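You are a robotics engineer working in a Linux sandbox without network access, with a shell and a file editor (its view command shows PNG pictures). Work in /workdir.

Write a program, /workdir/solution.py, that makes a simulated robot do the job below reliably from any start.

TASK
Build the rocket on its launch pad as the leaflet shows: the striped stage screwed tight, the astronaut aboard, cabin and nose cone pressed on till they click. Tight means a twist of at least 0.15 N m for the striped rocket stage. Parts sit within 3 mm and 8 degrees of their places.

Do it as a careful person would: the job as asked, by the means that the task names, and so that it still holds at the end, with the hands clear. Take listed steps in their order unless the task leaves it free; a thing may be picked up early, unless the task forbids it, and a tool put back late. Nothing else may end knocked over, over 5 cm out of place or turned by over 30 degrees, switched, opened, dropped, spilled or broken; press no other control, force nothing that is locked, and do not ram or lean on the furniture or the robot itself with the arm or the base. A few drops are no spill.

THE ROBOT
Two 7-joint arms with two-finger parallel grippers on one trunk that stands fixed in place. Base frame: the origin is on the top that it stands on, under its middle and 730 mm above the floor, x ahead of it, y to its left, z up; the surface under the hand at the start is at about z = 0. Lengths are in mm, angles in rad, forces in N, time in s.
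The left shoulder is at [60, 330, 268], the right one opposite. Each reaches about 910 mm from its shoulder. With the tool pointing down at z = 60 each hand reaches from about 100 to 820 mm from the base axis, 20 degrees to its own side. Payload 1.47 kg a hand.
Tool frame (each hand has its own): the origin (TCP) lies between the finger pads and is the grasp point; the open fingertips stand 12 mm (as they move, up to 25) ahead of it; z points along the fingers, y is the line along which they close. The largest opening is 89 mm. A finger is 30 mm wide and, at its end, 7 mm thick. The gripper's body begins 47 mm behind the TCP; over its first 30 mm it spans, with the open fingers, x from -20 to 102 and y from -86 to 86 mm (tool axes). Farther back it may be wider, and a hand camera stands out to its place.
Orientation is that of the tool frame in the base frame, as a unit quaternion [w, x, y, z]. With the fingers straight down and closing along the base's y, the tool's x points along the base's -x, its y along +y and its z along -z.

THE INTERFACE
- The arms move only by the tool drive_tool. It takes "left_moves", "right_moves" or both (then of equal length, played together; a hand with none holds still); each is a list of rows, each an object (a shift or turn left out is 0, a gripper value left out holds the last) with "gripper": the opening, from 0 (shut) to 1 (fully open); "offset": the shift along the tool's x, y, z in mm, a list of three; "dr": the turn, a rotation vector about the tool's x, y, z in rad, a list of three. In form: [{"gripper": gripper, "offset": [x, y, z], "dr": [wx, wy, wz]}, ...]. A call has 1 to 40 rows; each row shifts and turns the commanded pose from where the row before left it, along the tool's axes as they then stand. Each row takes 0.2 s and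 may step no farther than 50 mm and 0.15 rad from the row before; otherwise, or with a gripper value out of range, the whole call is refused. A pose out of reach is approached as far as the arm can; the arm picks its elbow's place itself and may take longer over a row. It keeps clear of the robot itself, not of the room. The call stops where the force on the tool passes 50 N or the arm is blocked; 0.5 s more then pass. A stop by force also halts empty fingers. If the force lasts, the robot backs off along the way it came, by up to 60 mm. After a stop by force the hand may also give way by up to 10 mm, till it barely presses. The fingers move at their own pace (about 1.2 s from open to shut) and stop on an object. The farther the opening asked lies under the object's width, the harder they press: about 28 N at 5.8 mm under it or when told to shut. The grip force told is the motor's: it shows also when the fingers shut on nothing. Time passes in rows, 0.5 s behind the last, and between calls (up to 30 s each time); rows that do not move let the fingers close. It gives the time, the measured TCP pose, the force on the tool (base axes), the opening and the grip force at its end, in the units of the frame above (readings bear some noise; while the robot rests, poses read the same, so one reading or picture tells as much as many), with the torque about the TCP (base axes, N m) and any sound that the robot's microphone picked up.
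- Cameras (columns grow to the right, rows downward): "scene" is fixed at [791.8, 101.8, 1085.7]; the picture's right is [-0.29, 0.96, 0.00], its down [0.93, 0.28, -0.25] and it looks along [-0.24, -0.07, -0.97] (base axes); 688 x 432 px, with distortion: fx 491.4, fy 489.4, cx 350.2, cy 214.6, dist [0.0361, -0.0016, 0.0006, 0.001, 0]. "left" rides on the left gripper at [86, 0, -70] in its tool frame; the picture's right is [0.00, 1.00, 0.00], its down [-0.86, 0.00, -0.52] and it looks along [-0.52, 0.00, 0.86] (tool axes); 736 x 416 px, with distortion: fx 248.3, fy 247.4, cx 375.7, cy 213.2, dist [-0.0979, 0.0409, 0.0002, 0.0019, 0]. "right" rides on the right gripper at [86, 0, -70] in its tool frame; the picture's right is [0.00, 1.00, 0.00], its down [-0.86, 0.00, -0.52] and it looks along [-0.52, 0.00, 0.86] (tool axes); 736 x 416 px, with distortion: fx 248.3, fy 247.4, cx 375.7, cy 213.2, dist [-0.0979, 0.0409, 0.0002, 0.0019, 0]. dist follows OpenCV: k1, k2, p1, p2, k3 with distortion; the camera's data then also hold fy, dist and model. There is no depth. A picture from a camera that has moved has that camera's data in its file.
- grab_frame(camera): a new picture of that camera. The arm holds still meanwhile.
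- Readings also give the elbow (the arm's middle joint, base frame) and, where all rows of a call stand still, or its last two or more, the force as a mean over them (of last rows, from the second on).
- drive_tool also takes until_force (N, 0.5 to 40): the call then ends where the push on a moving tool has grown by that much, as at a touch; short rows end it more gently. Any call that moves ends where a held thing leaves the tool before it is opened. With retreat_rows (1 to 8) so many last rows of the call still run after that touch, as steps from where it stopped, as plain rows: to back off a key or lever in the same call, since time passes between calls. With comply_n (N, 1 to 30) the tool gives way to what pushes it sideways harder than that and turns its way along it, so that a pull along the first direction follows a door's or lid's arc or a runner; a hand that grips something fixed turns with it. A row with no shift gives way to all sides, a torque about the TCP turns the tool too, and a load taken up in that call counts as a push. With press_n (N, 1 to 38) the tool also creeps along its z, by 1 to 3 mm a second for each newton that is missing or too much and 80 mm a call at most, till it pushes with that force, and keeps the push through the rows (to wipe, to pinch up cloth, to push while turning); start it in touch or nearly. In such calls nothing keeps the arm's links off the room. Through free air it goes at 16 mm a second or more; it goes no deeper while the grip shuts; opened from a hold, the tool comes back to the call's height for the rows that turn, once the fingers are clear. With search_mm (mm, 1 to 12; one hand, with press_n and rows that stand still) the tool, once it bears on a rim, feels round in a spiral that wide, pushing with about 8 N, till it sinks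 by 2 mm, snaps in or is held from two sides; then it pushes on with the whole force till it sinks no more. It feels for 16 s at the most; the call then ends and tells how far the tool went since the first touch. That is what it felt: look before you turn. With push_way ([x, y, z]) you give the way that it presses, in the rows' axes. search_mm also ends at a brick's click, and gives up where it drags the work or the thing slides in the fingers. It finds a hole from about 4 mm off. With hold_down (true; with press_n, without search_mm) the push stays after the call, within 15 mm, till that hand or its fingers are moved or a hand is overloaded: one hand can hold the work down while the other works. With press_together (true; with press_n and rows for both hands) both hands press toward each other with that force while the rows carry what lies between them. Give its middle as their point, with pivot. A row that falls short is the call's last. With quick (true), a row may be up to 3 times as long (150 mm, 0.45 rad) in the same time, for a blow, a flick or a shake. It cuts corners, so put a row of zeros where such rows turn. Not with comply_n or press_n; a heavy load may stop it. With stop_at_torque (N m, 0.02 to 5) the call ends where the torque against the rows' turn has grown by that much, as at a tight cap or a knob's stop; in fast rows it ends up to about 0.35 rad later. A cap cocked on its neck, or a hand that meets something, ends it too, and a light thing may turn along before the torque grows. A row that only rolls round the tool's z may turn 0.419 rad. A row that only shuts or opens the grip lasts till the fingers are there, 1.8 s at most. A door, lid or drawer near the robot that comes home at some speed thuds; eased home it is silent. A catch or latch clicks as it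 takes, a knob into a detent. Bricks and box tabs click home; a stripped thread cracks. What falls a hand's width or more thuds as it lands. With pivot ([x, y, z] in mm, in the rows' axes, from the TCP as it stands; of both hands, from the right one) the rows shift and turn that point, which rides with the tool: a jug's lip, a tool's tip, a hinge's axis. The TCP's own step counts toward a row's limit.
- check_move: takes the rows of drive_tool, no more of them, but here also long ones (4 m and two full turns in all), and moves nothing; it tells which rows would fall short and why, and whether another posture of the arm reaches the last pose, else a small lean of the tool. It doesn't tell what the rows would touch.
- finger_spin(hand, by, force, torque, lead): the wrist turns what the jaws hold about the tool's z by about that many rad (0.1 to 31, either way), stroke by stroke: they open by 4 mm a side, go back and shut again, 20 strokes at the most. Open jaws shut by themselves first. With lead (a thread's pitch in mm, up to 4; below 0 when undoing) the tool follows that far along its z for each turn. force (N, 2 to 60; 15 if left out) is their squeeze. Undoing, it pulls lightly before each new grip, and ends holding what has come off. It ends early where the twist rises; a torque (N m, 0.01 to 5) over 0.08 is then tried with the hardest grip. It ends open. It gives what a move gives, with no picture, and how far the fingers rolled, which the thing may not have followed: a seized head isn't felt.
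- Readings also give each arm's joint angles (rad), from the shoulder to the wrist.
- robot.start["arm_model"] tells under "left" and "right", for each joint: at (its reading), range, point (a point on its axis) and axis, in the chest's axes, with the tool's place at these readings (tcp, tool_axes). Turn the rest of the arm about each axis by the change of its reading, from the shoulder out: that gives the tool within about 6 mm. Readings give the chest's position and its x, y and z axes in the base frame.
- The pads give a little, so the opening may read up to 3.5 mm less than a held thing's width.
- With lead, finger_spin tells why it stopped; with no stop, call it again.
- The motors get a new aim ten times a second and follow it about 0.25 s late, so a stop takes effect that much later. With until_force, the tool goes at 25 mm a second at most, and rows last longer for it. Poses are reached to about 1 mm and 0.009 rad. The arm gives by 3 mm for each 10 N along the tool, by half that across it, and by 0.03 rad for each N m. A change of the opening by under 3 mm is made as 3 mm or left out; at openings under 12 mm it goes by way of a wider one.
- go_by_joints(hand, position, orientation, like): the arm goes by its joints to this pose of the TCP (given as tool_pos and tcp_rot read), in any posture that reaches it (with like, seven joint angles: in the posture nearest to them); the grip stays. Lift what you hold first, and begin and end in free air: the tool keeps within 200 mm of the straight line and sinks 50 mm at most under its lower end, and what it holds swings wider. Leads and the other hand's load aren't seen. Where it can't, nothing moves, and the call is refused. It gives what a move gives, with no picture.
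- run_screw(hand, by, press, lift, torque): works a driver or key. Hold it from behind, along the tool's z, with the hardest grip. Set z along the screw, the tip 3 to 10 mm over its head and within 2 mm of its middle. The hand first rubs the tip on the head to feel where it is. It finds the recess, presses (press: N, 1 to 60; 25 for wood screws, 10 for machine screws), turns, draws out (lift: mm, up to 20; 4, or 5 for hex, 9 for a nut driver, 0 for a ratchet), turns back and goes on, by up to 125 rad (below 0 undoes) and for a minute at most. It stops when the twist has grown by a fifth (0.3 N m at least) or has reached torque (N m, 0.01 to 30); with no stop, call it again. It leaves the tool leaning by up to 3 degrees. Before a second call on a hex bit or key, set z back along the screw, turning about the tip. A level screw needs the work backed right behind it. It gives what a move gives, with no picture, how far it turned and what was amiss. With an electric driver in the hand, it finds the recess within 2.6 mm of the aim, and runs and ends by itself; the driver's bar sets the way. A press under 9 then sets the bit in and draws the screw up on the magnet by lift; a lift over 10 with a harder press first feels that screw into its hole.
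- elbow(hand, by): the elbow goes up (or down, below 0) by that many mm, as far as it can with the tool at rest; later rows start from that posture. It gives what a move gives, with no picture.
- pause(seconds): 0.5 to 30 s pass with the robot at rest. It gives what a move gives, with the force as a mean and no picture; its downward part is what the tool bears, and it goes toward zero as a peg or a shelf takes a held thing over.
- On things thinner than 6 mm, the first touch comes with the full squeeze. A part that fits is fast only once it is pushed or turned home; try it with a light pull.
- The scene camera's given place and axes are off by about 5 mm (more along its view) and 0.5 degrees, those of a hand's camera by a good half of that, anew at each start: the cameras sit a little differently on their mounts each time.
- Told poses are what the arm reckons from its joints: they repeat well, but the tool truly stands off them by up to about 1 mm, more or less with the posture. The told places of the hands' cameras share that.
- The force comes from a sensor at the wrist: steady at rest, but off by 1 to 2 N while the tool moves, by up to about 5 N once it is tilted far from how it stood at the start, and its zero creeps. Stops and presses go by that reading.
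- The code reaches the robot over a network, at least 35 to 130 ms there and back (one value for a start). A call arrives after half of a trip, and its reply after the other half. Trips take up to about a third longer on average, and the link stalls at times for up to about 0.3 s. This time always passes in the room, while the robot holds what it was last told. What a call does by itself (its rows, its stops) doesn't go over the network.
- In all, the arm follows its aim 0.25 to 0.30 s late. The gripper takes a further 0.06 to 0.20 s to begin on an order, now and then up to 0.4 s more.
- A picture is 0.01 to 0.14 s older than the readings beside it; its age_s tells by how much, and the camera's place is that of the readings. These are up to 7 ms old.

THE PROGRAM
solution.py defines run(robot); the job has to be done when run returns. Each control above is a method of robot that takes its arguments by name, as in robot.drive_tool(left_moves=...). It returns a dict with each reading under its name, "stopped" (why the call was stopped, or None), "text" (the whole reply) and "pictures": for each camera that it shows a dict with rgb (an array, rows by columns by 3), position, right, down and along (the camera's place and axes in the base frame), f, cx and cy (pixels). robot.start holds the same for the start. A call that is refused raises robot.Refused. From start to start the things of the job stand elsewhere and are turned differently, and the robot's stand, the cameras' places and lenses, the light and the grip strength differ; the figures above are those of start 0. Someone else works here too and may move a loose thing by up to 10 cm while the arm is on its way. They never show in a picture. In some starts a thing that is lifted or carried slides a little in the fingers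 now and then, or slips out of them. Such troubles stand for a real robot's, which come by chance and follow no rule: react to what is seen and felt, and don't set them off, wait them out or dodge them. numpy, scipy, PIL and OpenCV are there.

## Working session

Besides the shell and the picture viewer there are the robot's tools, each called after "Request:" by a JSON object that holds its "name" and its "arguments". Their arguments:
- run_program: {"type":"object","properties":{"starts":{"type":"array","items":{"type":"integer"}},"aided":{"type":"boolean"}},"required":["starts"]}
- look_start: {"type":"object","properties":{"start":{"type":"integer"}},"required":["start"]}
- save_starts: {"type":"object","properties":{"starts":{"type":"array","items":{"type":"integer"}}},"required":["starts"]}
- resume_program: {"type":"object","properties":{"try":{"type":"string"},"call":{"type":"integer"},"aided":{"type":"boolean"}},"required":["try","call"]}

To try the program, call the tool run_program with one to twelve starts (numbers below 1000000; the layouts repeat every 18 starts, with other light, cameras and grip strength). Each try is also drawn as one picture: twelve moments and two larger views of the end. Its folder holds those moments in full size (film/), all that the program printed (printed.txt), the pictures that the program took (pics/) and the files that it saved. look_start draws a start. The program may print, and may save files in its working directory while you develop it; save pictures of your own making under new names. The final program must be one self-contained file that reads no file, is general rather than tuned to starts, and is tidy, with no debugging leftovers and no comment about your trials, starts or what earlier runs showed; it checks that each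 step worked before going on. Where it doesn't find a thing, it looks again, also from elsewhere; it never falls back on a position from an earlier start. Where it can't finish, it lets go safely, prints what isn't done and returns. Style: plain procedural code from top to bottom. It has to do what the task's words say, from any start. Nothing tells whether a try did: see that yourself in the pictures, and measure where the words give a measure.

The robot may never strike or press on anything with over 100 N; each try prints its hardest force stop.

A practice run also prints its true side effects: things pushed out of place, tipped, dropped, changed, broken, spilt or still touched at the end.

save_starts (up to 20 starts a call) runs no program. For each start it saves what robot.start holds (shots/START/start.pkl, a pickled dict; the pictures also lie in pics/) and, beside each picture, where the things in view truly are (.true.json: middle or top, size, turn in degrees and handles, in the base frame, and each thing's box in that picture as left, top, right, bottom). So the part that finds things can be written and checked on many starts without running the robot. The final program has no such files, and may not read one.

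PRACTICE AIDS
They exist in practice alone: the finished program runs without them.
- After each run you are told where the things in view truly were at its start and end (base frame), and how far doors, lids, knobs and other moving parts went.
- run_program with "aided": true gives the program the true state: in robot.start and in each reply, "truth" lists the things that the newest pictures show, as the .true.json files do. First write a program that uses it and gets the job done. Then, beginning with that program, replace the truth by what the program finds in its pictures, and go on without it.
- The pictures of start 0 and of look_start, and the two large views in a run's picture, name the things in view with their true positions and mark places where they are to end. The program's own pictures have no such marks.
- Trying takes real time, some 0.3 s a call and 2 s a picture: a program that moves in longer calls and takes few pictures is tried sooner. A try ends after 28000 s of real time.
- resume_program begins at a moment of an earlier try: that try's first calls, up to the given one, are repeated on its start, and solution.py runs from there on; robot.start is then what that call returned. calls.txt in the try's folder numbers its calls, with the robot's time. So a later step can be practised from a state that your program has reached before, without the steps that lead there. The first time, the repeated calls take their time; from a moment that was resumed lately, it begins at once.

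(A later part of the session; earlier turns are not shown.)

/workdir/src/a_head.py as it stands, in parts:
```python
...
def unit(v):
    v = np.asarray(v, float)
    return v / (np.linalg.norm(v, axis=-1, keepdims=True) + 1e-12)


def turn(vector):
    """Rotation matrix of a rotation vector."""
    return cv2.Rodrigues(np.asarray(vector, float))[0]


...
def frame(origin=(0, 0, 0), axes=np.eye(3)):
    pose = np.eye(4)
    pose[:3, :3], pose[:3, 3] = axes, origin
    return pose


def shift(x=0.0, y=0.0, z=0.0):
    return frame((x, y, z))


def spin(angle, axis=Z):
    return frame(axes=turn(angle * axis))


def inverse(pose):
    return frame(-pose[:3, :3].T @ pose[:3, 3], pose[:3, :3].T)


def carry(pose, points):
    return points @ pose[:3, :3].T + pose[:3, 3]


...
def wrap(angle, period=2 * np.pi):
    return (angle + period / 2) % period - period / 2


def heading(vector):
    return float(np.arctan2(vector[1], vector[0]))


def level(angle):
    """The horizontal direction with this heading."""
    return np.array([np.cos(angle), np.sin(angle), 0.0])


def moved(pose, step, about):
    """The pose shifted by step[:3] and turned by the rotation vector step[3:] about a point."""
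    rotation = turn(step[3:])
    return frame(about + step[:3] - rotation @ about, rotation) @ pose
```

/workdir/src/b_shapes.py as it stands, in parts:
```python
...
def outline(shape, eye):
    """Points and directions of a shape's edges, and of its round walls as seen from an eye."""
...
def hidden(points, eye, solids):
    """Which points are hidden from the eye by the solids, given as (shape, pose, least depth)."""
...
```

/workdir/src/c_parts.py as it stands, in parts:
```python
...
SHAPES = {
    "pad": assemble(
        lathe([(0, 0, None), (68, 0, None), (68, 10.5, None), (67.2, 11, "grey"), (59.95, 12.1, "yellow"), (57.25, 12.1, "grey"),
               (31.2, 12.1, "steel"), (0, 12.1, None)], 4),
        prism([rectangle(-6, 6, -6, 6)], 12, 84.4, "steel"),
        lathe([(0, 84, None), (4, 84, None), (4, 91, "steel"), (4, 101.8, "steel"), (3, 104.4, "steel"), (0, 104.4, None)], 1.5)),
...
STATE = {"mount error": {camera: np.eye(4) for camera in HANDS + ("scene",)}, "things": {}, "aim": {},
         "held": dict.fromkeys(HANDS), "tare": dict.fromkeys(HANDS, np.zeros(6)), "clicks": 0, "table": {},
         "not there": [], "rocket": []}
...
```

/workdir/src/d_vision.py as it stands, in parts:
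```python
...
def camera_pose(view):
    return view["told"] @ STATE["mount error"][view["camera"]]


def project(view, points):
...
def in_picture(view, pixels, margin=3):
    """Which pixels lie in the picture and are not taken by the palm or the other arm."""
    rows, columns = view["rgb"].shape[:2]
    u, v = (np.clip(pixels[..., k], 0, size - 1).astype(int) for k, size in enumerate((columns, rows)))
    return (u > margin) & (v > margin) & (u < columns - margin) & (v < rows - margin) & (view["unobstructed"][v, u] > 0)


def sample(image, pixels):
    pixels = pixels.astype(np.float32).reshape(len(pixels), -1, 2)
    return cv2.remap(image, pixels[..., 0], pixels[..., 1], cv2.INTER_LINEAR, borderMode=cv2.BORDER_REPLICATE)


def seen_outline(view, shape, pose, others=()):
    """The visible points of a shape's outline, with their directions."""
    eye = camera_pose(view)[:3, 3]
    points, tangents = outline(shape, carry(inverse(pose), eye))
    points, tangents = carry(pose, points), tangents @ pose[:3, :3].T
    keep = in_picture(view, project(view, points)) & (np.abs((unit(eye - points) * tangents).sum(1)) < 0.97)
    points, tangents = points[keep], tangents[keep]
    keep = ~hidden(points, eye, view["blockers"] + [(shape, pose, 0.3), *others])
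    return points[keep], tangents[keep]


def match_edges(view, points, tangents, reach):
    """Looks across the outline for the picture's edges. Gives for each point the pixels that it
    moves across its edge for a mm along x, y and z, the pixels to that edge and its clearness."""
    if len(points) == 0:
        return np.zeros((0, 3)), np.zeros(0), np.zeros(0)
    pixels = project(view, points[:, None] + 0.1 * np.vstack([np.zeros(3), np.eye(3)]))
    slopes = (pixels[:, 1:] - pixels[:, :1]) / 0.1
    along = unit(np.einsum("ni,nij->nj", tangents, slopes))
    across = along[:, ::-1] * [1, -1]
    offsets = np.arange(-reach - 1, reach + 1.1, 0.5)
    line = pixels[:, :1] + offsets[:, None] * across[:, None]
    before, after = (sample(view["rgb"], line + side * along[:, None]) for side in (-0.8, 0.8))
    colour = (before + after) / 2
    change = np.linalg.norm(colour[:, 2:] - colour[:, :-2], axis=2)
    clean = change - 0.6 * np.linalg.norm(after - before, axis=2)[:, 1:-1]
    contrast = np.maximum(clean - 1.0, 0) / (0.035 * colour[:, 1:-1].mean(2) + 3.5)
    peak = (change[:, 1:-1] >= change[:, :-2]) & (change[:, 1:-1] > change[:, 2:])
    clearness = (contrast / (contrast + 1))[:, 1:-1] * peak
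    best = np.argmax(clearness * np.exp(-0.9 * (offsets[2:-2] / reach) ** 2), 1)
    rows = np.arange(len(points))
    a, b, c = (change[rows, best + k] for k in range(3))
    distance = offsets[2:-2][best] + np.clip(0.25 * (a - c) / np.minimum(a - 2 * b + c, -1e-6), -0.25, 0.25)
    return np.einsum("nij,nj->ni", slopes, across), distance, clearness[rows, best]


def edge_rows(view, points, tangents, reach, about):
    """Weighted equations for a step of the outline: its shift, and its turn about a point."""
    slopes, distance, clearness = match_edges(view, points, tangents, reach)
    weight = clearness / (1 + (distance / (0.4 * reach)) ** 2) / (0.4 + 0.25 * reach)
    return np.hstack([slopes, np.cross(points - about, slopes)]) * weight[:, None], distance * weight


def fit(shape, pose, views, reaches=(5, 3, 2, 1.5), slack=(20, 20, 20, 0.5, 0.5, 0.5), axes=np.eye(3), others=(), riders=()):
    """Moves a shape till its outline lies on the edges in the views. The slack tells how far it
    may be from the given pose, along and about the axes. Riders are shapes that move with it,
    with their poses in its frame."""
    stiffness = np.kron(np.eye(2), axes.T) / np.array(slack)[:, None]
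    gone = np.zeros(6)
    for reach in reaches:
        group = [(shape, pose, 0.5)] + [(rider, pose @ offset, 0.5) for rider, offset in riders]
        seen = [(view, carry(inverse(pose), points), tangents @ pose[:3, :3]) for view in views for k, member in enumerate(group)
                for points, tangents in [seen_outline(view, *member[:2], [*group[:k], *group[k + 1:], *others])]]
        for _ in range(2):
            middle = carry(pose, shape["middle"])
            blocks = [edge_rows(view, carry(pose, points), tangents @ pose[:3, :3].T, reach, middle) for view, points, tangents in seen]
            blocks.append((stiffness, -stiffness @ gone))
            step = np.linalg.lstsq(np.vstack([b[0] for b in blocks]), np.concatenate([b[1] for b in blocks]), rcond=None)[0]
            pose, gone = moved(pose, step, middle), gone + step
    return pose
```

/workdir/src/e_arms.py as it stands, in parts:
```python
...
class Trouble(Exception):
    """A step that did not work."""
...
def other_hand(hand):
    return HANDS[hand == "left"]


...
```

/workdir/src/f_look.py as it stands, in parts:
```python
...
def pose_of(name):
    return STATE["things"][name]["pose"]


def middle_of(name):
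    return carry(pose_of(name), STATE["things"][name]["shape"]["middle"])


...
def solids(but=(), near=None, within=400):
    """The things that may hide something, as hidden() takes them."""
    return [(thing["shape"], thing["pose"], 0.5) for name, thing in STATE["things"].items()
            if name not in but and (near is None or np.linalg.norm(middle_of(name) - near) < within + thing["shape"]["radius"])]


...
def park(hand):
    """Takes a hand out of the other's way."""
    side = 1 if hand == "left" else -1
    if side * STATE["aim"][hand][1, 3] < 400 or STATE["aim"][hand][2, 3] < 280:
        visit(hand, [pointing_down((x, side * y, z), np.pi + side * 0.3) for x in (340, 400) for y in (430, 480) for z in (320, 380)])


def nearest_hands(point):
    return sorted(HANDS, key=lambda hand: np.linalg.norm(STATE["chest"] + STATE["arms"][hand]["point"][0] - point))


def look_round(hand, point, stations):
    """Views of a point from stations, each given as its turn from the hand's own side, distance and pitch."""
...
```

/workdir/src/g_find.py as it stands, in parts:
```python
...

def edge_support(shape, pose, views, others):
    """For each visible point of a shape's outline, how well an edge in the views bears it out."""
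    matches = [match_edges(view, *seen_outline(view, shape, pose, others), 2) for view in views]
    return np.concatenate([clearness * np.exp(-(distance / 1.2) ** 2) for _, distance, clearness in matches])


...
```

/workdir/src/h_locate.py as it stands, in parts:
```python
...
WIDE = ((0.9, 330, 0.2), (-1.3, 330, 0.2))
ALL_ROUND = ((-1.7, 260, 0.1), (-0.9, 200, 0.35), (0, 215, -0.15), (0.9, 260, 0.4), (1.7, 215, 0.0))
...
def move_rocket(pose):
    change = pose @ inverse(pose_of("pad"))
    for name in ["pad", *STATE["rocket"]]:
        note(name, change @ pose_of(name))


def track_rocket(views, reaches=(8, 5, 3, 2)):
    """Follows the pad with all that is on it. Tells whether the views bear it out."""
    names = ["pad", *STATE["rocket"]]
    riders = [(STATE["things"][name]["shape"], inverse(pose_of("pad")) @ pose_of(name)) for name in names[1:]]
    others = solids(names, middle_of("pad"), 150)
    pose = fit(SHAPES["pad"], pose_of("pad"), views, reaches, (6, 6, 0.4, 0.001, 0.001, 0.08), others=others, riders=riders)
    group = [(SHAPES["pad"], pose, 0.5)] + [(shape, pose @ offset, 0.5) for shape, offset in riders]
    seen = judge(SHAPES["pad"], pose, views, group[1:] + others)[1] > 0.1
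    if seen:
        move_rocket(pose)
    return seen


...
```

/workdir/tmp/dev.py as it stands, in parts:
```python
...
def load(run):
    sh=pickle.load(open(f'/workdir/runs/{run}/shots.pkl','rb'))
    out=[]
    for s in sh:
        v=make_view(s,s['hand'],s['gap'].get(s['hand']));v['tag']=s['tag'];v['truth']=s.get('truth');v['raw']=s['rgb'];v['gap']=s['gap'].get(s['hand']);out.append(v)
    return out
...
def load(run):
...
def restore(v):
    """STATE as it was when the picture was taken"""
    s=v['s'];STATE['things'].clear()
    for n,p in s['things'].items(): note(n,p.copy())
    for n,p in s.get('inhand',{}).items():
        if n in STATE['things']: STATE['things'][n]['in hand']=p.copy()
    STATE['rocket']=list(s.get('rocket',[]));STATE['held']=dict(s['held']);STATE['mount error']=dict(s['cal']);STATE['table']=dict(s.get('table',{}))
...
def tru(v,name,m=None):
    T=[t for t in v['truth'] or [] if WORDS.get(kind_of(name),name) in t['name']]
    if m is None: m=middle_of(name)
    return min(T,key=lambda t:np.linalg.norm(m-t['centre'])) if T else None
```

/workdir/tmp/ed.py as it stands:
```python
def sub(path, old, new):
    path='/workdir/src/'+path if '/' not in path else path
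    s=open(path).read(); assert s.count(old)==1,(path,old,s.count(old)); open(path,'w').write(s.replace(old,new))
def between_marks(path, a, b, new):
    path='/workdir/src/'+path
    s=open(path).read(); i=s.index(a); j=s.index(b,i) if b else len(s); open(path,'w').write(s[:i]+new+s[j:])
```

```bash
cd /workdir && python3 - <<'E'
exec(open('tmp/ed.py').read())
between_marks('d_vision.py','def seen_outline(','def match_edges(','''def seen_outline(view, shape, pose, others=(), riders=()):
    """The visible points of a shape's outline, with their directions. Others may hide it. Riders are
    shapes that go with it, with their poses in its frame."""
    eye, seen = camera_pose(view)[:3, 3], []
    group = [(shape, pose, 0.4)] + [(rider, pose @ offset, 0.4) for rider, offset in riders]
    for member, place, _ in group:
        points, tangents = outline(member, carry(inverse(place), eye))
        points, tangents = carry(place, points), tangents @ place[:3, :3].T
        keep = in_picture(view, project(view, points)) & (np.abs((unit(eye - points) * tangents).sum(1)) < 0.97)
        seen.append(np.hstack([points, tangents])[keep])
    seen = np.vstack(seen)
    seen = seen[~hidden(seen[:, :3], eye, [*view["blockers"], *group, *others])]
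    return seen[:, :3], seen[:, 3:]


''')
between_marks('d_vision.py','def fit(',None,'''def fit(shape, pose, views, reaches, slack, axes=np.eye(3), others=(), riders=()):
    """Moves a shape till its outline lies on the edges in the views, which are looked for within
    each reach in turn. The slack tells how far it may be from the given pose, along and about the axes."""
    stiffness = np.kron(np.eye(2), axes.T) / np.array(slack)[:, None]
    gone = np.zeros(6)
    for reach in reaches:
        seen = [(view, carry(inverse(pose), points), tangents @ pose[:3, :3])
                for view in views for points, tangents in [seen_outline(view, shape, pose, others, riders)]]
        for _ in range(2):
            middle = carry(pose, shape["middle"])
            blocks = [edge_rows(view, carry(pose, points), tangents @ pose[:3, :3].T, reach, middle) for view, points, tangents in seen]
            blocks.append((stiffness, -stiffness @ gone))
            step = np.linalg.lstsq(np.vstack([b[0] for b in blocks]), np.concatenate([b[1] for b in blocks]), rcond=None)[0]
            pose, gone = moved(pose, step, middle), gone + step
    return pose


def scan(shape, pose, views, changes, others=(), riders=()):
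    """Of some changes to a shape's pose, in its own frame, the one that lays its outline on the most edges. Gives that pose."""
    scores, choices = np.zeros(len(changes)), pose @ changes
    for view in views:
        points, tangents = seen_outline(view, shape, pose, others, riders)
        some = slice(None, None, len(points) // 300 + 1)
        ends = [carry(inverse(pose), points[some] + step * tangents[some]) for step in (0, 0.1)]
        for first in range(0, len(choices) * bool(len(points)), 500):
            chunk = choices[first:first + 500]
            pixels, ahead = (project(view, end @ chunk[:, :3, :3].transpose(0, 2, 1) + chunk[:, None, :3, 3]) for end in ends)
            along = unit(ahead - pixels)
            left, right, before, after = (sample(view["rgb"], pixels + side * way) for way in (along[..., ::-1] * [1, -1], along) for side in (1.2, -1.2))
            contrast = np.maximum(np.linalg.norm(left - right, axis=2) - np.linalg.norm(before - after, axis=2) - 1, 0) / (0.035 * left.mean(2) + 3.5)
            scores[first:first + 500] += (contrast / (contrast + 1) * in_picture(view, pixels)).sum(1)
    return choices[scores.argmax()]
''')
sub('g_find.py','''def edge_support(shape, pose, views, others):''','''def edge_support(shape, pose, views, others, riders=()):''')
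sub('g_find.py','''seen_outline(view, shape, pose, others), 2)''','''seen_outline(view, shape, pose, others, riders), 2)''')
between_marks('h_locate.py','def track_rocket(',None,'''def track_rocket(views, within=15):
    """Follows the pad with all that is on it, within a distance of where it was. Tells whether the views bear it out."""
    shape, names = SHAPES["pad"], ["pad", *STATE["rocket"]]
    rest = dict(others=solids(names, middle_of("pad"), 150),
                riders=[(STATE["things"][name]["shape"], inverse(pose_of("pad")) @ pose_of(name)) for name in names[1:]])
    steps = np.arange(-within, within + 0.1, 1.5 if within < 50 else 3)
    shifts = np.array([shift(x, y) for x, y in itertools.product(steps, steps)])
    spins = np.array([spin(angle) for angle in np.arange(-1, 1, 0.02) * (np.pi if within > 50 else 0.3)])
    pose, results = pose_of("pad"), []
    for changes in (None, shifts, spins):
        if changes is not None:
            pose = scan(shape, pose if changes is spins else pose_of("pad"), views, changes, **rest)
        pose = fit(shape, pose, views, (3, 2, 1.5), (3, 3, 0.3, 0.001, 0.001, 0.01), **rest)
        edges = edge_support(shape, pose, views, **rest)
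        results.append((edges.sum() / (len(edges) + 10) + 0.015 * (changes is None), pose))
    share, pose = max(results, key=lambda result: result[0])
    print('   track', np.array([r[0] for r in results]), (pose - pose_of("pad"))[:3, 3], 'yaw', round(np.degrees(heading((inverse(pose_of("pad")) @ pose)[:3, 0])), 1))  # DEV
    if share > 0.32:
        move_rocket(pose)
    return share > 0.32


def find_rocket():
    """Looks for a pad that is no longer where it was, with a free hand."""
    hand = next(hand for hand in nearest_hands(middle_of("pad")) if not STATE["held"][hand])
    park(other_hand(hand))
    for stations in (WIDE, ALL_ROUND):
        if track_rocket(look_round(hand, middle_of("pad"), stations), 150):
            track_rocket(look_round(hand, middle_of("pad"), ((1.1, 280, 0.1), (-1.1, 280, 0.1))))
            park(hand)
            return
    raise Trouble("the launch pad is not to be seen")
''')
E
cat > tmp/t33.py <<'E'
exec(open('/workdir/tmp/dev.py').read())
import io,contextlib
rng=np.random.default_rng(0)
def stats(views,w=15):
    b=io.StringIO()
    with contextlib.redirect_stdout(b): ok=track_rocket(views,w)
    return pose_of('pad'),ok,b.getvalue().split('track')[1].split(']')[0]+']'
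r=sys.argv[1];sh=load(r);t0=time.time();n=0
yaw=lambda a,b:np.degrees(wrap(heading(a[:3,0])-heading(b[:3,0]),np.pi/2))
for i,v in enumerate(sh[:95]):
    if v['tag'].split(':')[0] in ('put_on','come_over','screw_tight') or v['tag'].startswith('look_in') and not sh[i-1]['tag'].startswith('pick_up'):
        restore(v);old=pose_of('pad');p0,ok,a=stats([v]);t=tru(v,'pad');o=[f'{a} yaw {yaw(p0,old):4.1f} vs truth {yaw(p0,spin(np.radians(t["yaw"]))) if t else 99:4.1f}']
        for d,y in ((3,0),(8,.1),(13,0),(40,0),(80,0)):
            restore(v);move_rocket(shift(*d*level(rng.uniform(0,6.3)))@p0@spin(y));p,ok,a=stats([v]);n+=1;o.append(f'{np.linalg.norm((p-p0)[:3,3]):3.1f} {yaw(p,p0):4.1f}' if ok else ' no '+str(max(map(float,a.strip(' []').split()))))
        print(i,f"{v['tag']:20}",' | '.join(o),flush=True)
print((time.time()-t0)/n*5/6)
if r.endswith('22'):
  for k in range(8):
    restore(sh[95]);p0=stats(sh[95:97])[0];move_rocket(shift(*100*level(k*.8))@p0@spin(rng.normal()*.4));t0=time.time();p,ok,a=stats(sh[95:97],150);print(ok,a,(p-p0)[:3,3],yaw(p,p0),time.time()-t0)
E
export OMP_NUM_THREADS=1; (python3 tmp/t33.py 020_start22) > tmp/o1.txt 2>&1 & python3 tmp/t33.py 020_start23 > tmp/o2.txt 2>&1; wait; cat tmp/o1.txt tmp/o2.txt | cut -c1-200
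```

```text
23 look_in_hand:nozzle   [0.62 0.6  0.59] yaw -0.0 vs truth  0.7 | 0.1 -0.0 | 0.2  3.7 | 0.1 -0.0 |  no 0.09 |  no 0.04
24 put_on:nozzle         [0.61 0.59 0.59] yaw  0.1 vs truth  0.7 | 0.2  0.1 | 0.2  2.1 | 0.2  0.1 |  no 0.1 |  no 0.04
29 look_in_hand:tail     [0.56 0.54 0.54] yaw -0.1 vs truth  0.9 | 0.1 -0.1 | 0.2  0.3 | 0.1 -0.1 |  no 0.1 |  no 0.06
30 put_on:tail           [0.59 0.58 0.59] yaw  0.0 vs truth -0.9 | 0.3  1.7 | 0.2  5.7 | 0.3  1.7 |  no 0.12 |  no 0.07
35 look_in_hand:fin 1    [0.5  0.48 0.49] yaw -0.5 vs truth -0.5 | 0.2 -0.2 | 0.2 -0.3 | 0.2 -0.2 |  no 0.06 |  no 0.03
36 look_in_hand:fin 1    [0.51 0.49 0.5 ] yaw  0.1 vs truth -0.8 | 0.1  0.4 | 0.1 -0.1 | 0.1  0.4 |  no 0.07 |  no 0.03
37 put_on:fin 1          [0.55 0.53 0.53] yaw  0.1 vs truth -0.7 | 0.0  0.0 | 0.0  0.0 | 0.0  0.1 |  no 0.07 |  no 0.05
42 look_in_hand:fin 2    [0.5  0.48 0.49] yaw  0.0 vs truth -0.7 | 0.1  0.1 | 0.1  0.1 | 0.1  0.1 |  no 0.06 |  no 0.04
43 look_in_hand:fin 2    [0.51 0.49 0.5 ] yaw -1.5 vs truth -2.2 | 0.1 -0.3 | 0.1 -0.4 | 0.1 -0.2 |  no 0.07 |  no 0.07
44 look_in_hand:fin 2    [0.5  0.49 0.49] yaw  1.8 vs truth -0.7 | 0.1  0.3 | 0.1  0.3 | 0.1  0.3 |  no 0.06 |  no 0.02
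49 look_in_hand:fin 2    [0.51 0.5  0.5 ] yaw -0.2 vs truth -0.6 | 0.1  0.0 | 0.1  0.0 | 0.1  0.0 |  no 0.06 |  no 0.03
50 put_on:fin 2          [0.51 0.49 0.49] yaw  0.0 vs truth -0.6 | 0.1  0.0 | 0.1  0.0 | 0.1  0.0 |  no 0.05 |  no 0.05
55 look_in_hand:fin 3    [0.49 0.48 0.48] yaw -0.5 vs truth -1.1 | 0.1 -0.0 | 0.1 -0.0 | 0.1 -0.0 |  no 0.07 |  no 0.03
56 look_in_hand:fin 3    [0.37 0.49 0.5 ] yaw  2.3 vs truth  1.2 | 0.1  0.0 | 0.1  0.0 | 0.1  0.0 |  no 0.06 |  no 0.05
57 look_in_hand:fin 3    [0.52 0.51 0.51] yaw -1.5 vs truth -0.3 | 0.0 -0.1 | 0.0 -0.1 | 0.0 -0.1 |  no 0.09 |  no 0.04
62 look_in_hand:fin 3    [0.5  0.49 0.49] yaw  2.4 vs truth  2.0 | 0.0  0.2 | 0.0  0.1 | 0.0  0.2 |  no 0.08 |  no 0.04
63 look_in_hand:fin 3    [0.51 0.49 0.51] yaw -2.4 vs truth -0.3 | 0.0 -0.3 | 0.1 -0.3 | 0.0 -0.3 |  no 0.09 |  no 0.04
64 put_on:fin 3          [0.52 0.51 0.51] yaw -0.1 vs truth -0.6 | 0.0  0.0 | 0.0 -0.0 | 0.0  0.0 |  no 0.09 |  no 0.02
69 look_in_hand:fin 4    [0.53 0.52 0.52] yaw  0.0 vs truth -0.6 | 0.1  0.0 | 0.1  0.0 | 0.1  0.0 |  no 0.09 |  no 0.04
70 put_on:fin 4          [0.54 0.52 0.52] yaw -0.1 vs truth -0.7 | 0.1  0.0 | 0.1  0.0 | 0.1  0.0 |  no 0.08 |  no 0.05
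75 look_in_hand:ring     [0.61 0.59 0.6 ] yaw  0.1 vs truth -0.6 | 0.1  0.1 | 0.1  0.0 | 0.1  0.1 |  no 0.07 |  no 0.06
76 put_on:ring           [0.6  0.59 0.59] yaw  0.1 vs truth -0.5 | 0.2 -0.0 | 0.2  0.0 | 0.1 -0.0 |  no 0.11 |  no 0.09
81 look_in_hand:stage    [0.59 0.57 0.57] yaw -0.0 vs truth -0.6 | 0.3  0.0 | 0.3 -0.0 | 0.4  0.1 |  no 0.11 |  no 0.05
82 put_on:stage          [0.61 0.6  0.6 ] yaw  0.1 vs truth -0.4 | 0.1  0.0 | 0.1  0.0 | 0.2  0.1 |  no 0.12 |  no 0.07
83 come_over:stage       [0.52 0.51 0.51] yaw  0.0 vs truth -0.4 | 0.4  0.1 | 0.3 -0.0 | 0.4  0.1 |  no 0.13 |  no 0.08
84 screw_tight:stage     [0.52 0.51 0.51] yaw -0.4 vs truth -0.8 | 0.3 -0.1 | 0.2 -0.1 | 0.2 -0.1 |  no 0.11 |  no 0.07
85 screw_tight:stage     [0.53 0.52 0.52] yaw  0.0 vs truth -0.9 | 0.2 -0.0 | 0.3 -0.1 | 0.2 -0.0 |  no 0.1 |  no 0.07
86 screw_tight:stage     [0.54 0.52 0.52] yaw  0.0 vs truth -0.9 | 0.1 -0.0 | 0.3 -0.2 | 0.1 -0.0 |  no 0.11 |  no 0.08
87 screw_tight:stage     [0.55 0.53 0.53] yaw  0.0 vs truth -0.9 | 0.1 -0.0 | 0.2 -0.1 | 0.1 -0.0 |  no 0.1 |  no 0.07
88 screw_tight:stage     [0.55 0.55 0.55] yaw -0.0 vs truth -1.0 | 0.1  0.0 | 1.4 -0.3 | 0.1 -0.0 |  no 0.1 |  no 0.06
89 screw_tight:stage     [0.54 0.53 0.54] yaw  1.2 vs truth -0.6 | 0.4  0.1 | 0.6 -0.1 | 0.4  0.0 |  no 0.08 |  no 0.1
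94 look_in_hand:cabin    [0.4 0.4 0.4] yaw  1.0 vs truth -1.5 | 0.4  0.5 | 0.5  1.8 | 0.4  0.5 |  no 0.1 |  no 0.06
0.4851982519030571
True  [0.03 0.43 0.44] [ 0.41 -0.14  0.43] 0.6310163828697426 2.459479570388794
True  [0.05 0.26 0.38] [-1.33  0.5   0.7 ] -1.5490546603322204 2.653432607650757
True  [0.06 0.29 0.45] [ 0.13 -0.59  0.32] 1.4203157632383299 2.469142436981201
True  [0.06 0.32 0.44] [ 0.54 -0.12  0.4 ] 0.9626365955669944 2.4297869205474854
True  [0.1  0.32 0.4 ] [-1.3   0.71  0.63] 1.371629599885043 2.4187302589416504
True  [0.07 0.27 0.4 ] [-1.3   0.86  0.61] 0.4286429320535896 2.333432197570801
True  [0.05 0.35 0.44] [ 0.21 -0.12  0.45] 0.3961738416178796 2.291377067565918
True  [0.04 0.3  0.44] [ 0.62 -0.2   0.21] 1.3764381945958668 2.373850107192993
23 look_in_hand:nozzle   [0.66 0.64 0.65] yaw  0.1 vs truth  0.4 | 0.3  2.6 | 0.3  3.0 | 0.3  2.6 |  no 0.12 |  no 0.06
24 put_on:nozzle         [0.63 0.62 0.62] yaw  0.0 vs truth  0.9 | 0.1  0.0 | 0.1 -0.0 | 0.1  0.0 |  no 0.12 |  no 0.04
29 look_in_hand:tail     [0.62 0.6  0.61] yaw  0.0 vs truth  1.0 | 0.1  1.4 | 0.1  4.8 | 0.1  1.3 |  no 0.11 |  no 0.05
30 put_on:tail           [0.61 0.59 0.6 ] yaw -0.0 vs truth  1.3 | 0.0 -3.4 | 0.0  4.7 | 0.0 -3.4 |  no 0.12 |  no 0.05
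35 look_in_hand:fin 1    [0.56 0.55 0.55] yaw  0.5 vs truth  1.1 | 0.1  0.2 | 0.1  0.5 | 0.1  0.2 |  no 0.07 |  no 0.03
36 put_on:fin 1          [0.59 0.58 0.58] yaw -0.3 vs truth  0.1 | 0.1  0.1 | 0.1  0.1 | 0.1 -0.0 |  no 0.09 |  no 0.03
41 look_in_hand:fin 2    [0.55 0.54 0.54] yaw -0.1 vs truth -0.1 | 0.0 -0.0 | 0.0  0.1 | 0.0 -0.0 |  no 0.1 |  no 0.1
42 put_on:fin 2          [0.56 0.54 0.54] yaw -0.3 vs truth -0.4 | 0.1 -0.0 | 0.1 -0.0 | 0.1 -0.0 |  no 0.07 |  no 0.03
47 look_in_hand:fin 3    [0.53 0.52 0.52] yaw  0.2 vs truth -0.2 | 0.1 -0.0 | 0.1  0.0 | 0.1 -0.0 |  no 0.06 |  no 0.04
48 put_on:fin 3          [0.55 0.54 0.54] yaw  0.2 vs truth  0.0 | 0.1 -0.0 | 0.1 -0.0 | 0.1 -0.0 |  no 0.09 |  no 0.04
53 look_in_hand:fin 4    [0.56 0.55 0.55] yaw  0.1 vs truth  0.1 | 0.1 -0.0 | 0.1 -0.0 | 0.1 -0.0 |  no 0.08 |  no 0.06
54 put_on:fin 4          [0.56 0.54 0.54] yaw -0.5 vs truth -0.4 | 0.1 -0.0 | 0.1  0.0 | 0.1 -0.0 |  no 0.06 |  no 0.03
59 look_in_hand:ring     [0.63 0.61 0.62] yaw  0.2 vs truth -0.1 | 0.3 -0.0 | 0.3  0.0 | 0.3 -0.0 |  no 0.14 |  no 0.05
60 put_on:ring           [0.65 0.63 0.63] yaw -0.1 vs truth -0.2 | 0.0  0.0 | 0.1  0.0 | 0.0  0.0 |  no 0.08 |  no 0.07
65 look_in_hand:stage    [0.63 0.61 0.62] yaw -0.1 vs truth -0.2 | 0.0 -0.0 | 0.1 -0.0 | 0.0 -0.0 |  no 0.09 |  no 0.09
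66 put_on:stage          [0.65 0.64 0.64] yaw  0.1 vs truth -0.1 | 0.2 -0.0 | 0.3  0.0 | 0.3 -0.0 |  no 0.13 |  no 0.12
67 come_over:stage       [0.59 0.57 0.57] yaw  0.1 vs truth -0.0 | 0.0  0.0 | 0.1  0.0 | 0.1  0.0 |  no 0.1 |  no 0.1
68 screw_tight:stage     [0.44 0.49 0.53] yaw -0.6 vs truth -0.6 | 0.5 -0.1 | 0.5 -0.0 | 0.5 -0.1 |  no 0.14 |  no 0.07
69 screw_tight:stage     [0.57 0.56 0.56] yaw  0.0 vs truth -0.7 | 0.4 -0.0 | 0.4 -0.0 | 0.4 -0.0 |  no 0.1 |  no 0.12
70 screw_tight:stage     [0.57 0.56 0.56] yaw  0.3 vs truth -0.4 | 0.2  0.0 | 0.4 -0.0 | 0.2  0.0 |  no 0.09 |  no 0.07
71 screw_tight:stage     [0.63 0.61 0.62] yaw -0.2 vs truth -0.6 | 0.4 -0.0 | 0.7 -0.0 | 0.4 -0.0 |  no 0.1 |  no 0.1
72 screw_tight:stage     [0.67 0.65 0.65] yaw  0.1 vs truth -0.6 | 0.1  0.0 | 0.2  0.0 | 0.2  0.0 |  no 0.12 |  no 0.07
73 screw_tight:stage     [0.64 0.62 0.63] yaw  0.7 vs truth  0.1 | 0.2 -0.0 | 0.2  0.0 | 0.2 -0.0 |  no 0.09 |  no 0.08
0.4851077656815017
```

```bash
cd /workdir && grep -h "tighten\|   roll\|stage height\|stage from" runs/020_start2[23]/log.txt | cut -c1-130; grep -n "refit(\| fit(" src/*.py | cut -c1-170; cat runs/020_start23/printed.txt | tail -30 | cut -c1-250
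```

```text
   stage from tool [-0.55 -0.52 46.82] deg [ -29.45 -177.57    0.  ]
   roll -1.3 False [ 1.4  -0.1  12.6  -0.18  0.31  0.01] [419.4 -40.2 138.2]
   roll -0.02 False [-1.2  -0.3  13.2  -0.15  0.02  0.01] [418.9 -40.3 137.7]
   roll 1.28 False [-0.5   0.5  10.9  -0.21  0.02  0.01] [418.8 -39.7 137.5]
   roll 2.57 False [ 1.    1.   13.3  -0.01  0.04  0.02] [419.1 -39.8 137.2]
   stage from tool [-0.79  0.43 43.95] deg [ -30.77 -177.34    0.01]
   roll -1.3 False [ 1.8   1.3  11.6  -0.22  0.13  0.02] [419.2 -40.3 138.9]
   roll -0.0 False [-1.3  -0.2  13.9   0.02  0.06  0.01] [418.7 -40.3 138.6]
   roll 1.29 False [ 0.4   1.7  11.9  -0.46  0.15  0.02] [418.7 -39.8 138.3]
   roll 2.57 False [ 1.8   0.3  13.    0.02  0.31  0.01] [419.2 -39.7 138.1]
   stage from tool [-0.4   0.95 43.66] deg [ -29.83 -177.47   -0.01]
   roll -1.29 False [-0.4  -0.9  13.5  -0.17  0.33  0.02] [419.1 -40.2 139.4]
   roll -0.01 False [-1.2  -0.9  13.2   0.02  0.    0.02] [419.  -40.1 139.1]
   roll 1.3 False [ 2.7   2.5  10.8  -0.31  0.11  0.02] [418.9 -39.8 138.7]
   roll 2.58 False [ 1.1   0.6  13.2  -0.01  0.01  0.02] [418.9 -39.9 138.8]
   stage from tool [-0.89  0.66 43.69] deg [ -29.26 -177.55   -0.03]
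   roll -1.29 False [ 1.1  -0.4  12.3  -0.23  0.08  0.02] [419.1 -39.9 139.8]
   roll -0.01 False [ 0.9   0.6  13.1   0.06  0.07 -0.01] [419.1 -40.1 139.5]
   roll 1.3 False [ 1.8   0.3  11.8  -0.25  0.17  0.01] [419.1 -40.  139.2]
   roll 2.57 False [-0.7   0.4  14.1   0.02  0.28 -0.01] [419.2 -40.3 138.9]
   stage from tool [ 0.16  0.12 44.61] deg [ -27.93 -177.78   -0.03]
   roll -1.3 False [ 2.    0.8  12.1  -0.19  0.34 -0.03] [418.9 -39.9 138.4]
   roll -0.01 False [-0.6   0.2  12.7  -0.24 -0.06  0.  ] [419.1 -40.  138.1]
   roll 1.29 False [-0.1   0.5  12.7  -0.15  0.25  0.02] [419.2 -40.2 137.8]
   roll 1.85 True [-0.4   0.1   0.8  -0.06 -0.09 -0.08] [419.  -40.5 137.7]
   tighten 1.87 [-0.3  -1.9  20.6  -0.12  0.14  0.2 ] [418.9 -40.6 137.5]
   tighten 1.89 [-0.2  -1.9  20.4  -0.13  0.12  0.19] [418.9 -40.6 137.5]
   tighten 1.92 [-0.4  -2.2  20.8   0.    0.22  0.31] [418.9 -40.6 137.5]
   tighten 1.94 [-0.2  -2.3  20.6  -0.05  0.17  0.35] [418.9 -40.6 137.5]
   tighten 1.96 [-2.5  -3.1  21.4   0.05  0.17  0.37] [418.9 -40.6 137.5]
   stage height -1.5156680269091112
   stage from tool [-0.72  0.17 45.93] deg [-137.34 -116.27    0.02]
   roll -1.34 False [-1.4  -1.8  14.6  -0.16  0.32  0.02] [470.4 -37.7 137.5]
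   roll -0.06 False [-5.2  -1.8  15.3  -0.1   0.04  0.03] [469.1 -37.5 137.3]
   roll 1.22 False [ 2.1   4.3  11.7  -0.44  0.09  0.04] [469.1 -36.5 137.4]
   roll 2.49 False [ 2.8   0.5  12.   -0.12  0.13  0.03] [470.  -35.9 136.7]
   stage from tool [-1.38 -0.58 43.5 ] deg [-140.81 -112.      0.04]
   roll -1.29 False [-0.1  -1.2  14.   -0.18  0.38  0.02] [469.8 -37.6 139. ]
   roll -0.03 False [-4.2  -2.   14.3  -0.06  0.04  0.02] [469.2 -37.5 138.7]
   roll 1.24 False [ 0.7   1.8  12.4  -0.17  0.14  0.02] [469.1 -36.4 138.5]
   roll 2.48 False [ 2.1   0.4  13.6  -0.12  0.12  0.02] [469.6 -36.3 138.1]
   stage from tool [-1.35 -0.96 43.94] deg [-140.38 -112.47    0.06]
   roll -1.3 False [-0.3  -1.1  12.2  -0.11  0.24  0.01] [469.8 -37.3 139.6]
   roll -0.04 False [-2.6  -1.1  13.7  -0.03  0.03  0.02] [469.3 -37.  139.2]
   roll 1.24 False [ 1.6   2.1  13.3  -0.1   0.12  0.  ] [469.2 -36.4 139.1]
   roll 2.5 False [-0.2   0.6  12.7  -0.07  0.03  0.01] [469.9 -36.4 138.8]
   stage from tool [-2.42 -1.41 42.59] deg [-140.63 -112.06    0.16]
   roll -1.29 False [ 0.   -0.7  14.2  -0.25  0.41  0.  ] [469.7 -37.3 141.3]
   roll -0.04 False [-3.5  -3.3  14.7  -0.07  0.05  0.01] [468.8 -37.2 141.3]
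   roll 1.22 False [ 0.1   2.7  13.9  -0.37  0.17  0.01] [468.8 -36.2 140.7]
   roll 2.49 False [ 2.2   0.4  13.6  -0.14  0.1   0.01] [469.7 -36.1 140.6]
   stage from tool [-1.13 -0.53 44.64] deg [-140.73 -111.98    0.13]
   roll -1.3 False [-0.4  -2.   14.   -0.19  0.3   0.02] [470.  -37.7 142.1]
   roll -0.04 False [-3.9  -1.8  13.9  -0.08  0.04  0.02] [468.7 -37.5 141.8]
   roll 1.24 False [ 0.1   2.5  13.3  -0.18  0.12  0.02] [468.6 -36.  141.6]
   roll 1.77 True [ 0.    0.5  -0.1  -0.01 -0.05 -0.08] [469.  -35.6 141.5]
   tighten 1.79 [-1.1  -0.8  20.3  -0.26  0.27  0.11] [469.  -35.7 141.3]
   tighten 1.81 [-1.2  -0.6  20.3  -0.28  0.25  0.12] [469.  -35.7 141.3]
   tighten 1.83 [-1.5  -0.4  20.5  -0.31  0.24  0.15] [469.  -35.7 141.3]
   tighten 1.86 [-1.3  -0.5  20.4  -0.27  0.25  0.14] [469.1 -35.7 141.3]
   tighten 1.88 [-1.1  -0.7  20.4  -0.25  0.28  0.18] [469.1 -35.7 141.3]
   tighten 1.9 [-1.2  -0.6  20.1  -0.27  0.27  0.19] [469.1 -35.7 141.3]
   tighten 1.92 [-1.4  -0.6  20.2  -0.29  0.24  0.22] [469.3 -35.7 141.2]
   tighten 1.95 [-1.   -1.1  20.3  -0.04  0.39  0.17] [469.3 -35.7 141.2]
   tighten 1.97 [-0.9  -1.2  19.9  -0.05  0.4   0.31] [469.3 -35.7 141.2]
   tighten 2.0 [-0.7  -2.5  20.4   0.01  0.4   0.31] [469.3 -35.7 141.2]
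   stage height -0.28422275570937927
src/d_vision.py:92:def fit(shape, pose, views, reaches, slack, axes=np.eye(3), others=(), riders=()):
src/g_find.py:220:    pose = fit(shape, pose, views, (12, 8, 5, 3, 2)[0 if kind in FURNITURE else 2 - close:], slack, others=others)
src/g_find.py:223:        pose = fit(shape, pose, views, (3, 2), slack, others=others)
src/g_find.py:235:        groups.append([pose_of(name), fit(shape, pose_of(name), views, (12, 8, 5), (10, 10, 0.1, 0.002, 0.002, 0.02), others=others)])
src/h_locate.py:78:def refit(name, views, slack=(20, 20, 20, 0.5, 0.5, 0.5), axes=np.eye(3), reaches=(5, 3, 2, 1.5)):
src/h_locate.py:81:    thing["pose"] = fit(thing["shape"], thing["pose"], views, reaches, slack, axes, others)
src/h_locate.py:87:    share = refit(name, views, reaches=(3, 2, 1.5))
src/h_locate.py:90:        share = refit(name, views, (5, 5, 5, 0.001, 0.001, 0.3), reaches=(2, 1.5))
src/h_locate.py:149:        pose = fit(shape, pose, views, (3, 2, 1.5), (3, 3, 0.3, 0.001, 0.001, 0.01), **rest)
src/j_build.py:58:        guide = fit(SHAPES[base], pose_of(base), [view], (2.5, 1.5), (1, 1, 0.1, 0.001, 0.001, 0.01), others=solids([base], middle_of(base), 150))
src/j_build.py:133:    share = refit(name, [view], (0.3, 0.3, 4, 0.01, 0.01, 0.01), reaches=(6, 4, 2.5, 1.5))
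src/j_build.py:216:    refit(name, [view], (0.3, 0.3, 4, 0.01, 0.01, 0.01), reaches=(6, 4, 2.5, 1.5))
TRUTH moved green lead plug [281. 502.   7.] [281. 578.   7.] at 817.3 step cabin
TRUTH moved green lead plug [281. 578.   7.] [281. 502.   7.] at 819.1 step cabin
TRUTH moved green lead plug [281. 502.   7.] [281. 578.   7.] at 819.1 step cabin
TRUTH moved green lead plug [281. 578.   7.] [281. 502.   7.] at 824.5 step cabin
TRUTH moved green lead plug [281. 502.   7.] [281. 578.   7.] at 824.5 step cabin
TRUTH moved green lead plug [281. 578.   7.] [281. 502.   7.] at 827.4 step cabin
TRUTH moved green lead plug [281. 502.   7.] [281. 578.   7.] at 827.4 step cabin
TRUTH moved green lead plug [281. 578.   7.] [281. 502.   7.] at 829.3 step cabin
TRUTH moved green lead plug [281. 502.   7.] [281. 578.   7.] at 829.3 step cabin
put_on cabin: the cabin is not to be found
TRUTH moved green lead plug [281. 578.   7.] [281. 502.   7.] at 838.6 step cabin
TRUTH moved green lead plug [281. 502.   7.] [281. 578.   7.] at 845.3 step cabin
TRUTH moved green lead plug [281. 578.   7.] [281. 502.   7.] at 848.5 step cabin
TRUTH moved green lead plug [281. 502.   7.] [281. 578.   7.] at 851.7 step cabin
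TRUTH moved green lead plug [281. 578.   7.] [281. 502.   7.] at 852.9 step cabin
TRUTH moved green lead plug [281. 502.   7.] [281. 578.   7.] at 857.8 step cabin
TRUTH moved green lead plug [281. 578.   7.] [281. 502.   7.] at 857.8 step cabin
TRUTH moved green lead plug [281. 502.   7.] [281. 578.   7.] at 870.1 step cabin
TRUTH moved green lead plug [281. 578.   7.] [281. 502.   7.] at 871.9 step cabin
TRUTH moved green lead plug [281. 502.   7.] [281. 578.   7.] at 871.9 step cabin
TRUTH moved green lead plug [281. 578.   7.] [281. 502.   7.] at 876.5 step cabin
TRUTH moved green lead plug [281. 502.   7.] [281. 578.   7.] at 876.5 step cabin
TRUTH moved green lead plug [281. 578.   7.] [281. 502.   7.] at 879.4 step cabin
TRUTH moved green lead plug [281. 502.   7.] [281. 578.   7.] at 879.4 step cabin
TRUTH moved green lead plug [281. 578.   7.] [281. 502.   7.] at 881.3 step cabin
TRUTH moved green lead plug [281. 502.   7.] [281. 578.   7.] at 881.3 step cabin
put_on cabin: the cabin is not to be found
Not done: put_on cabin, press_home cabin, put_on astronaut, put_on nose, press_home nose
real 1238 cpu 95 pictures 159 sim 891.1
```

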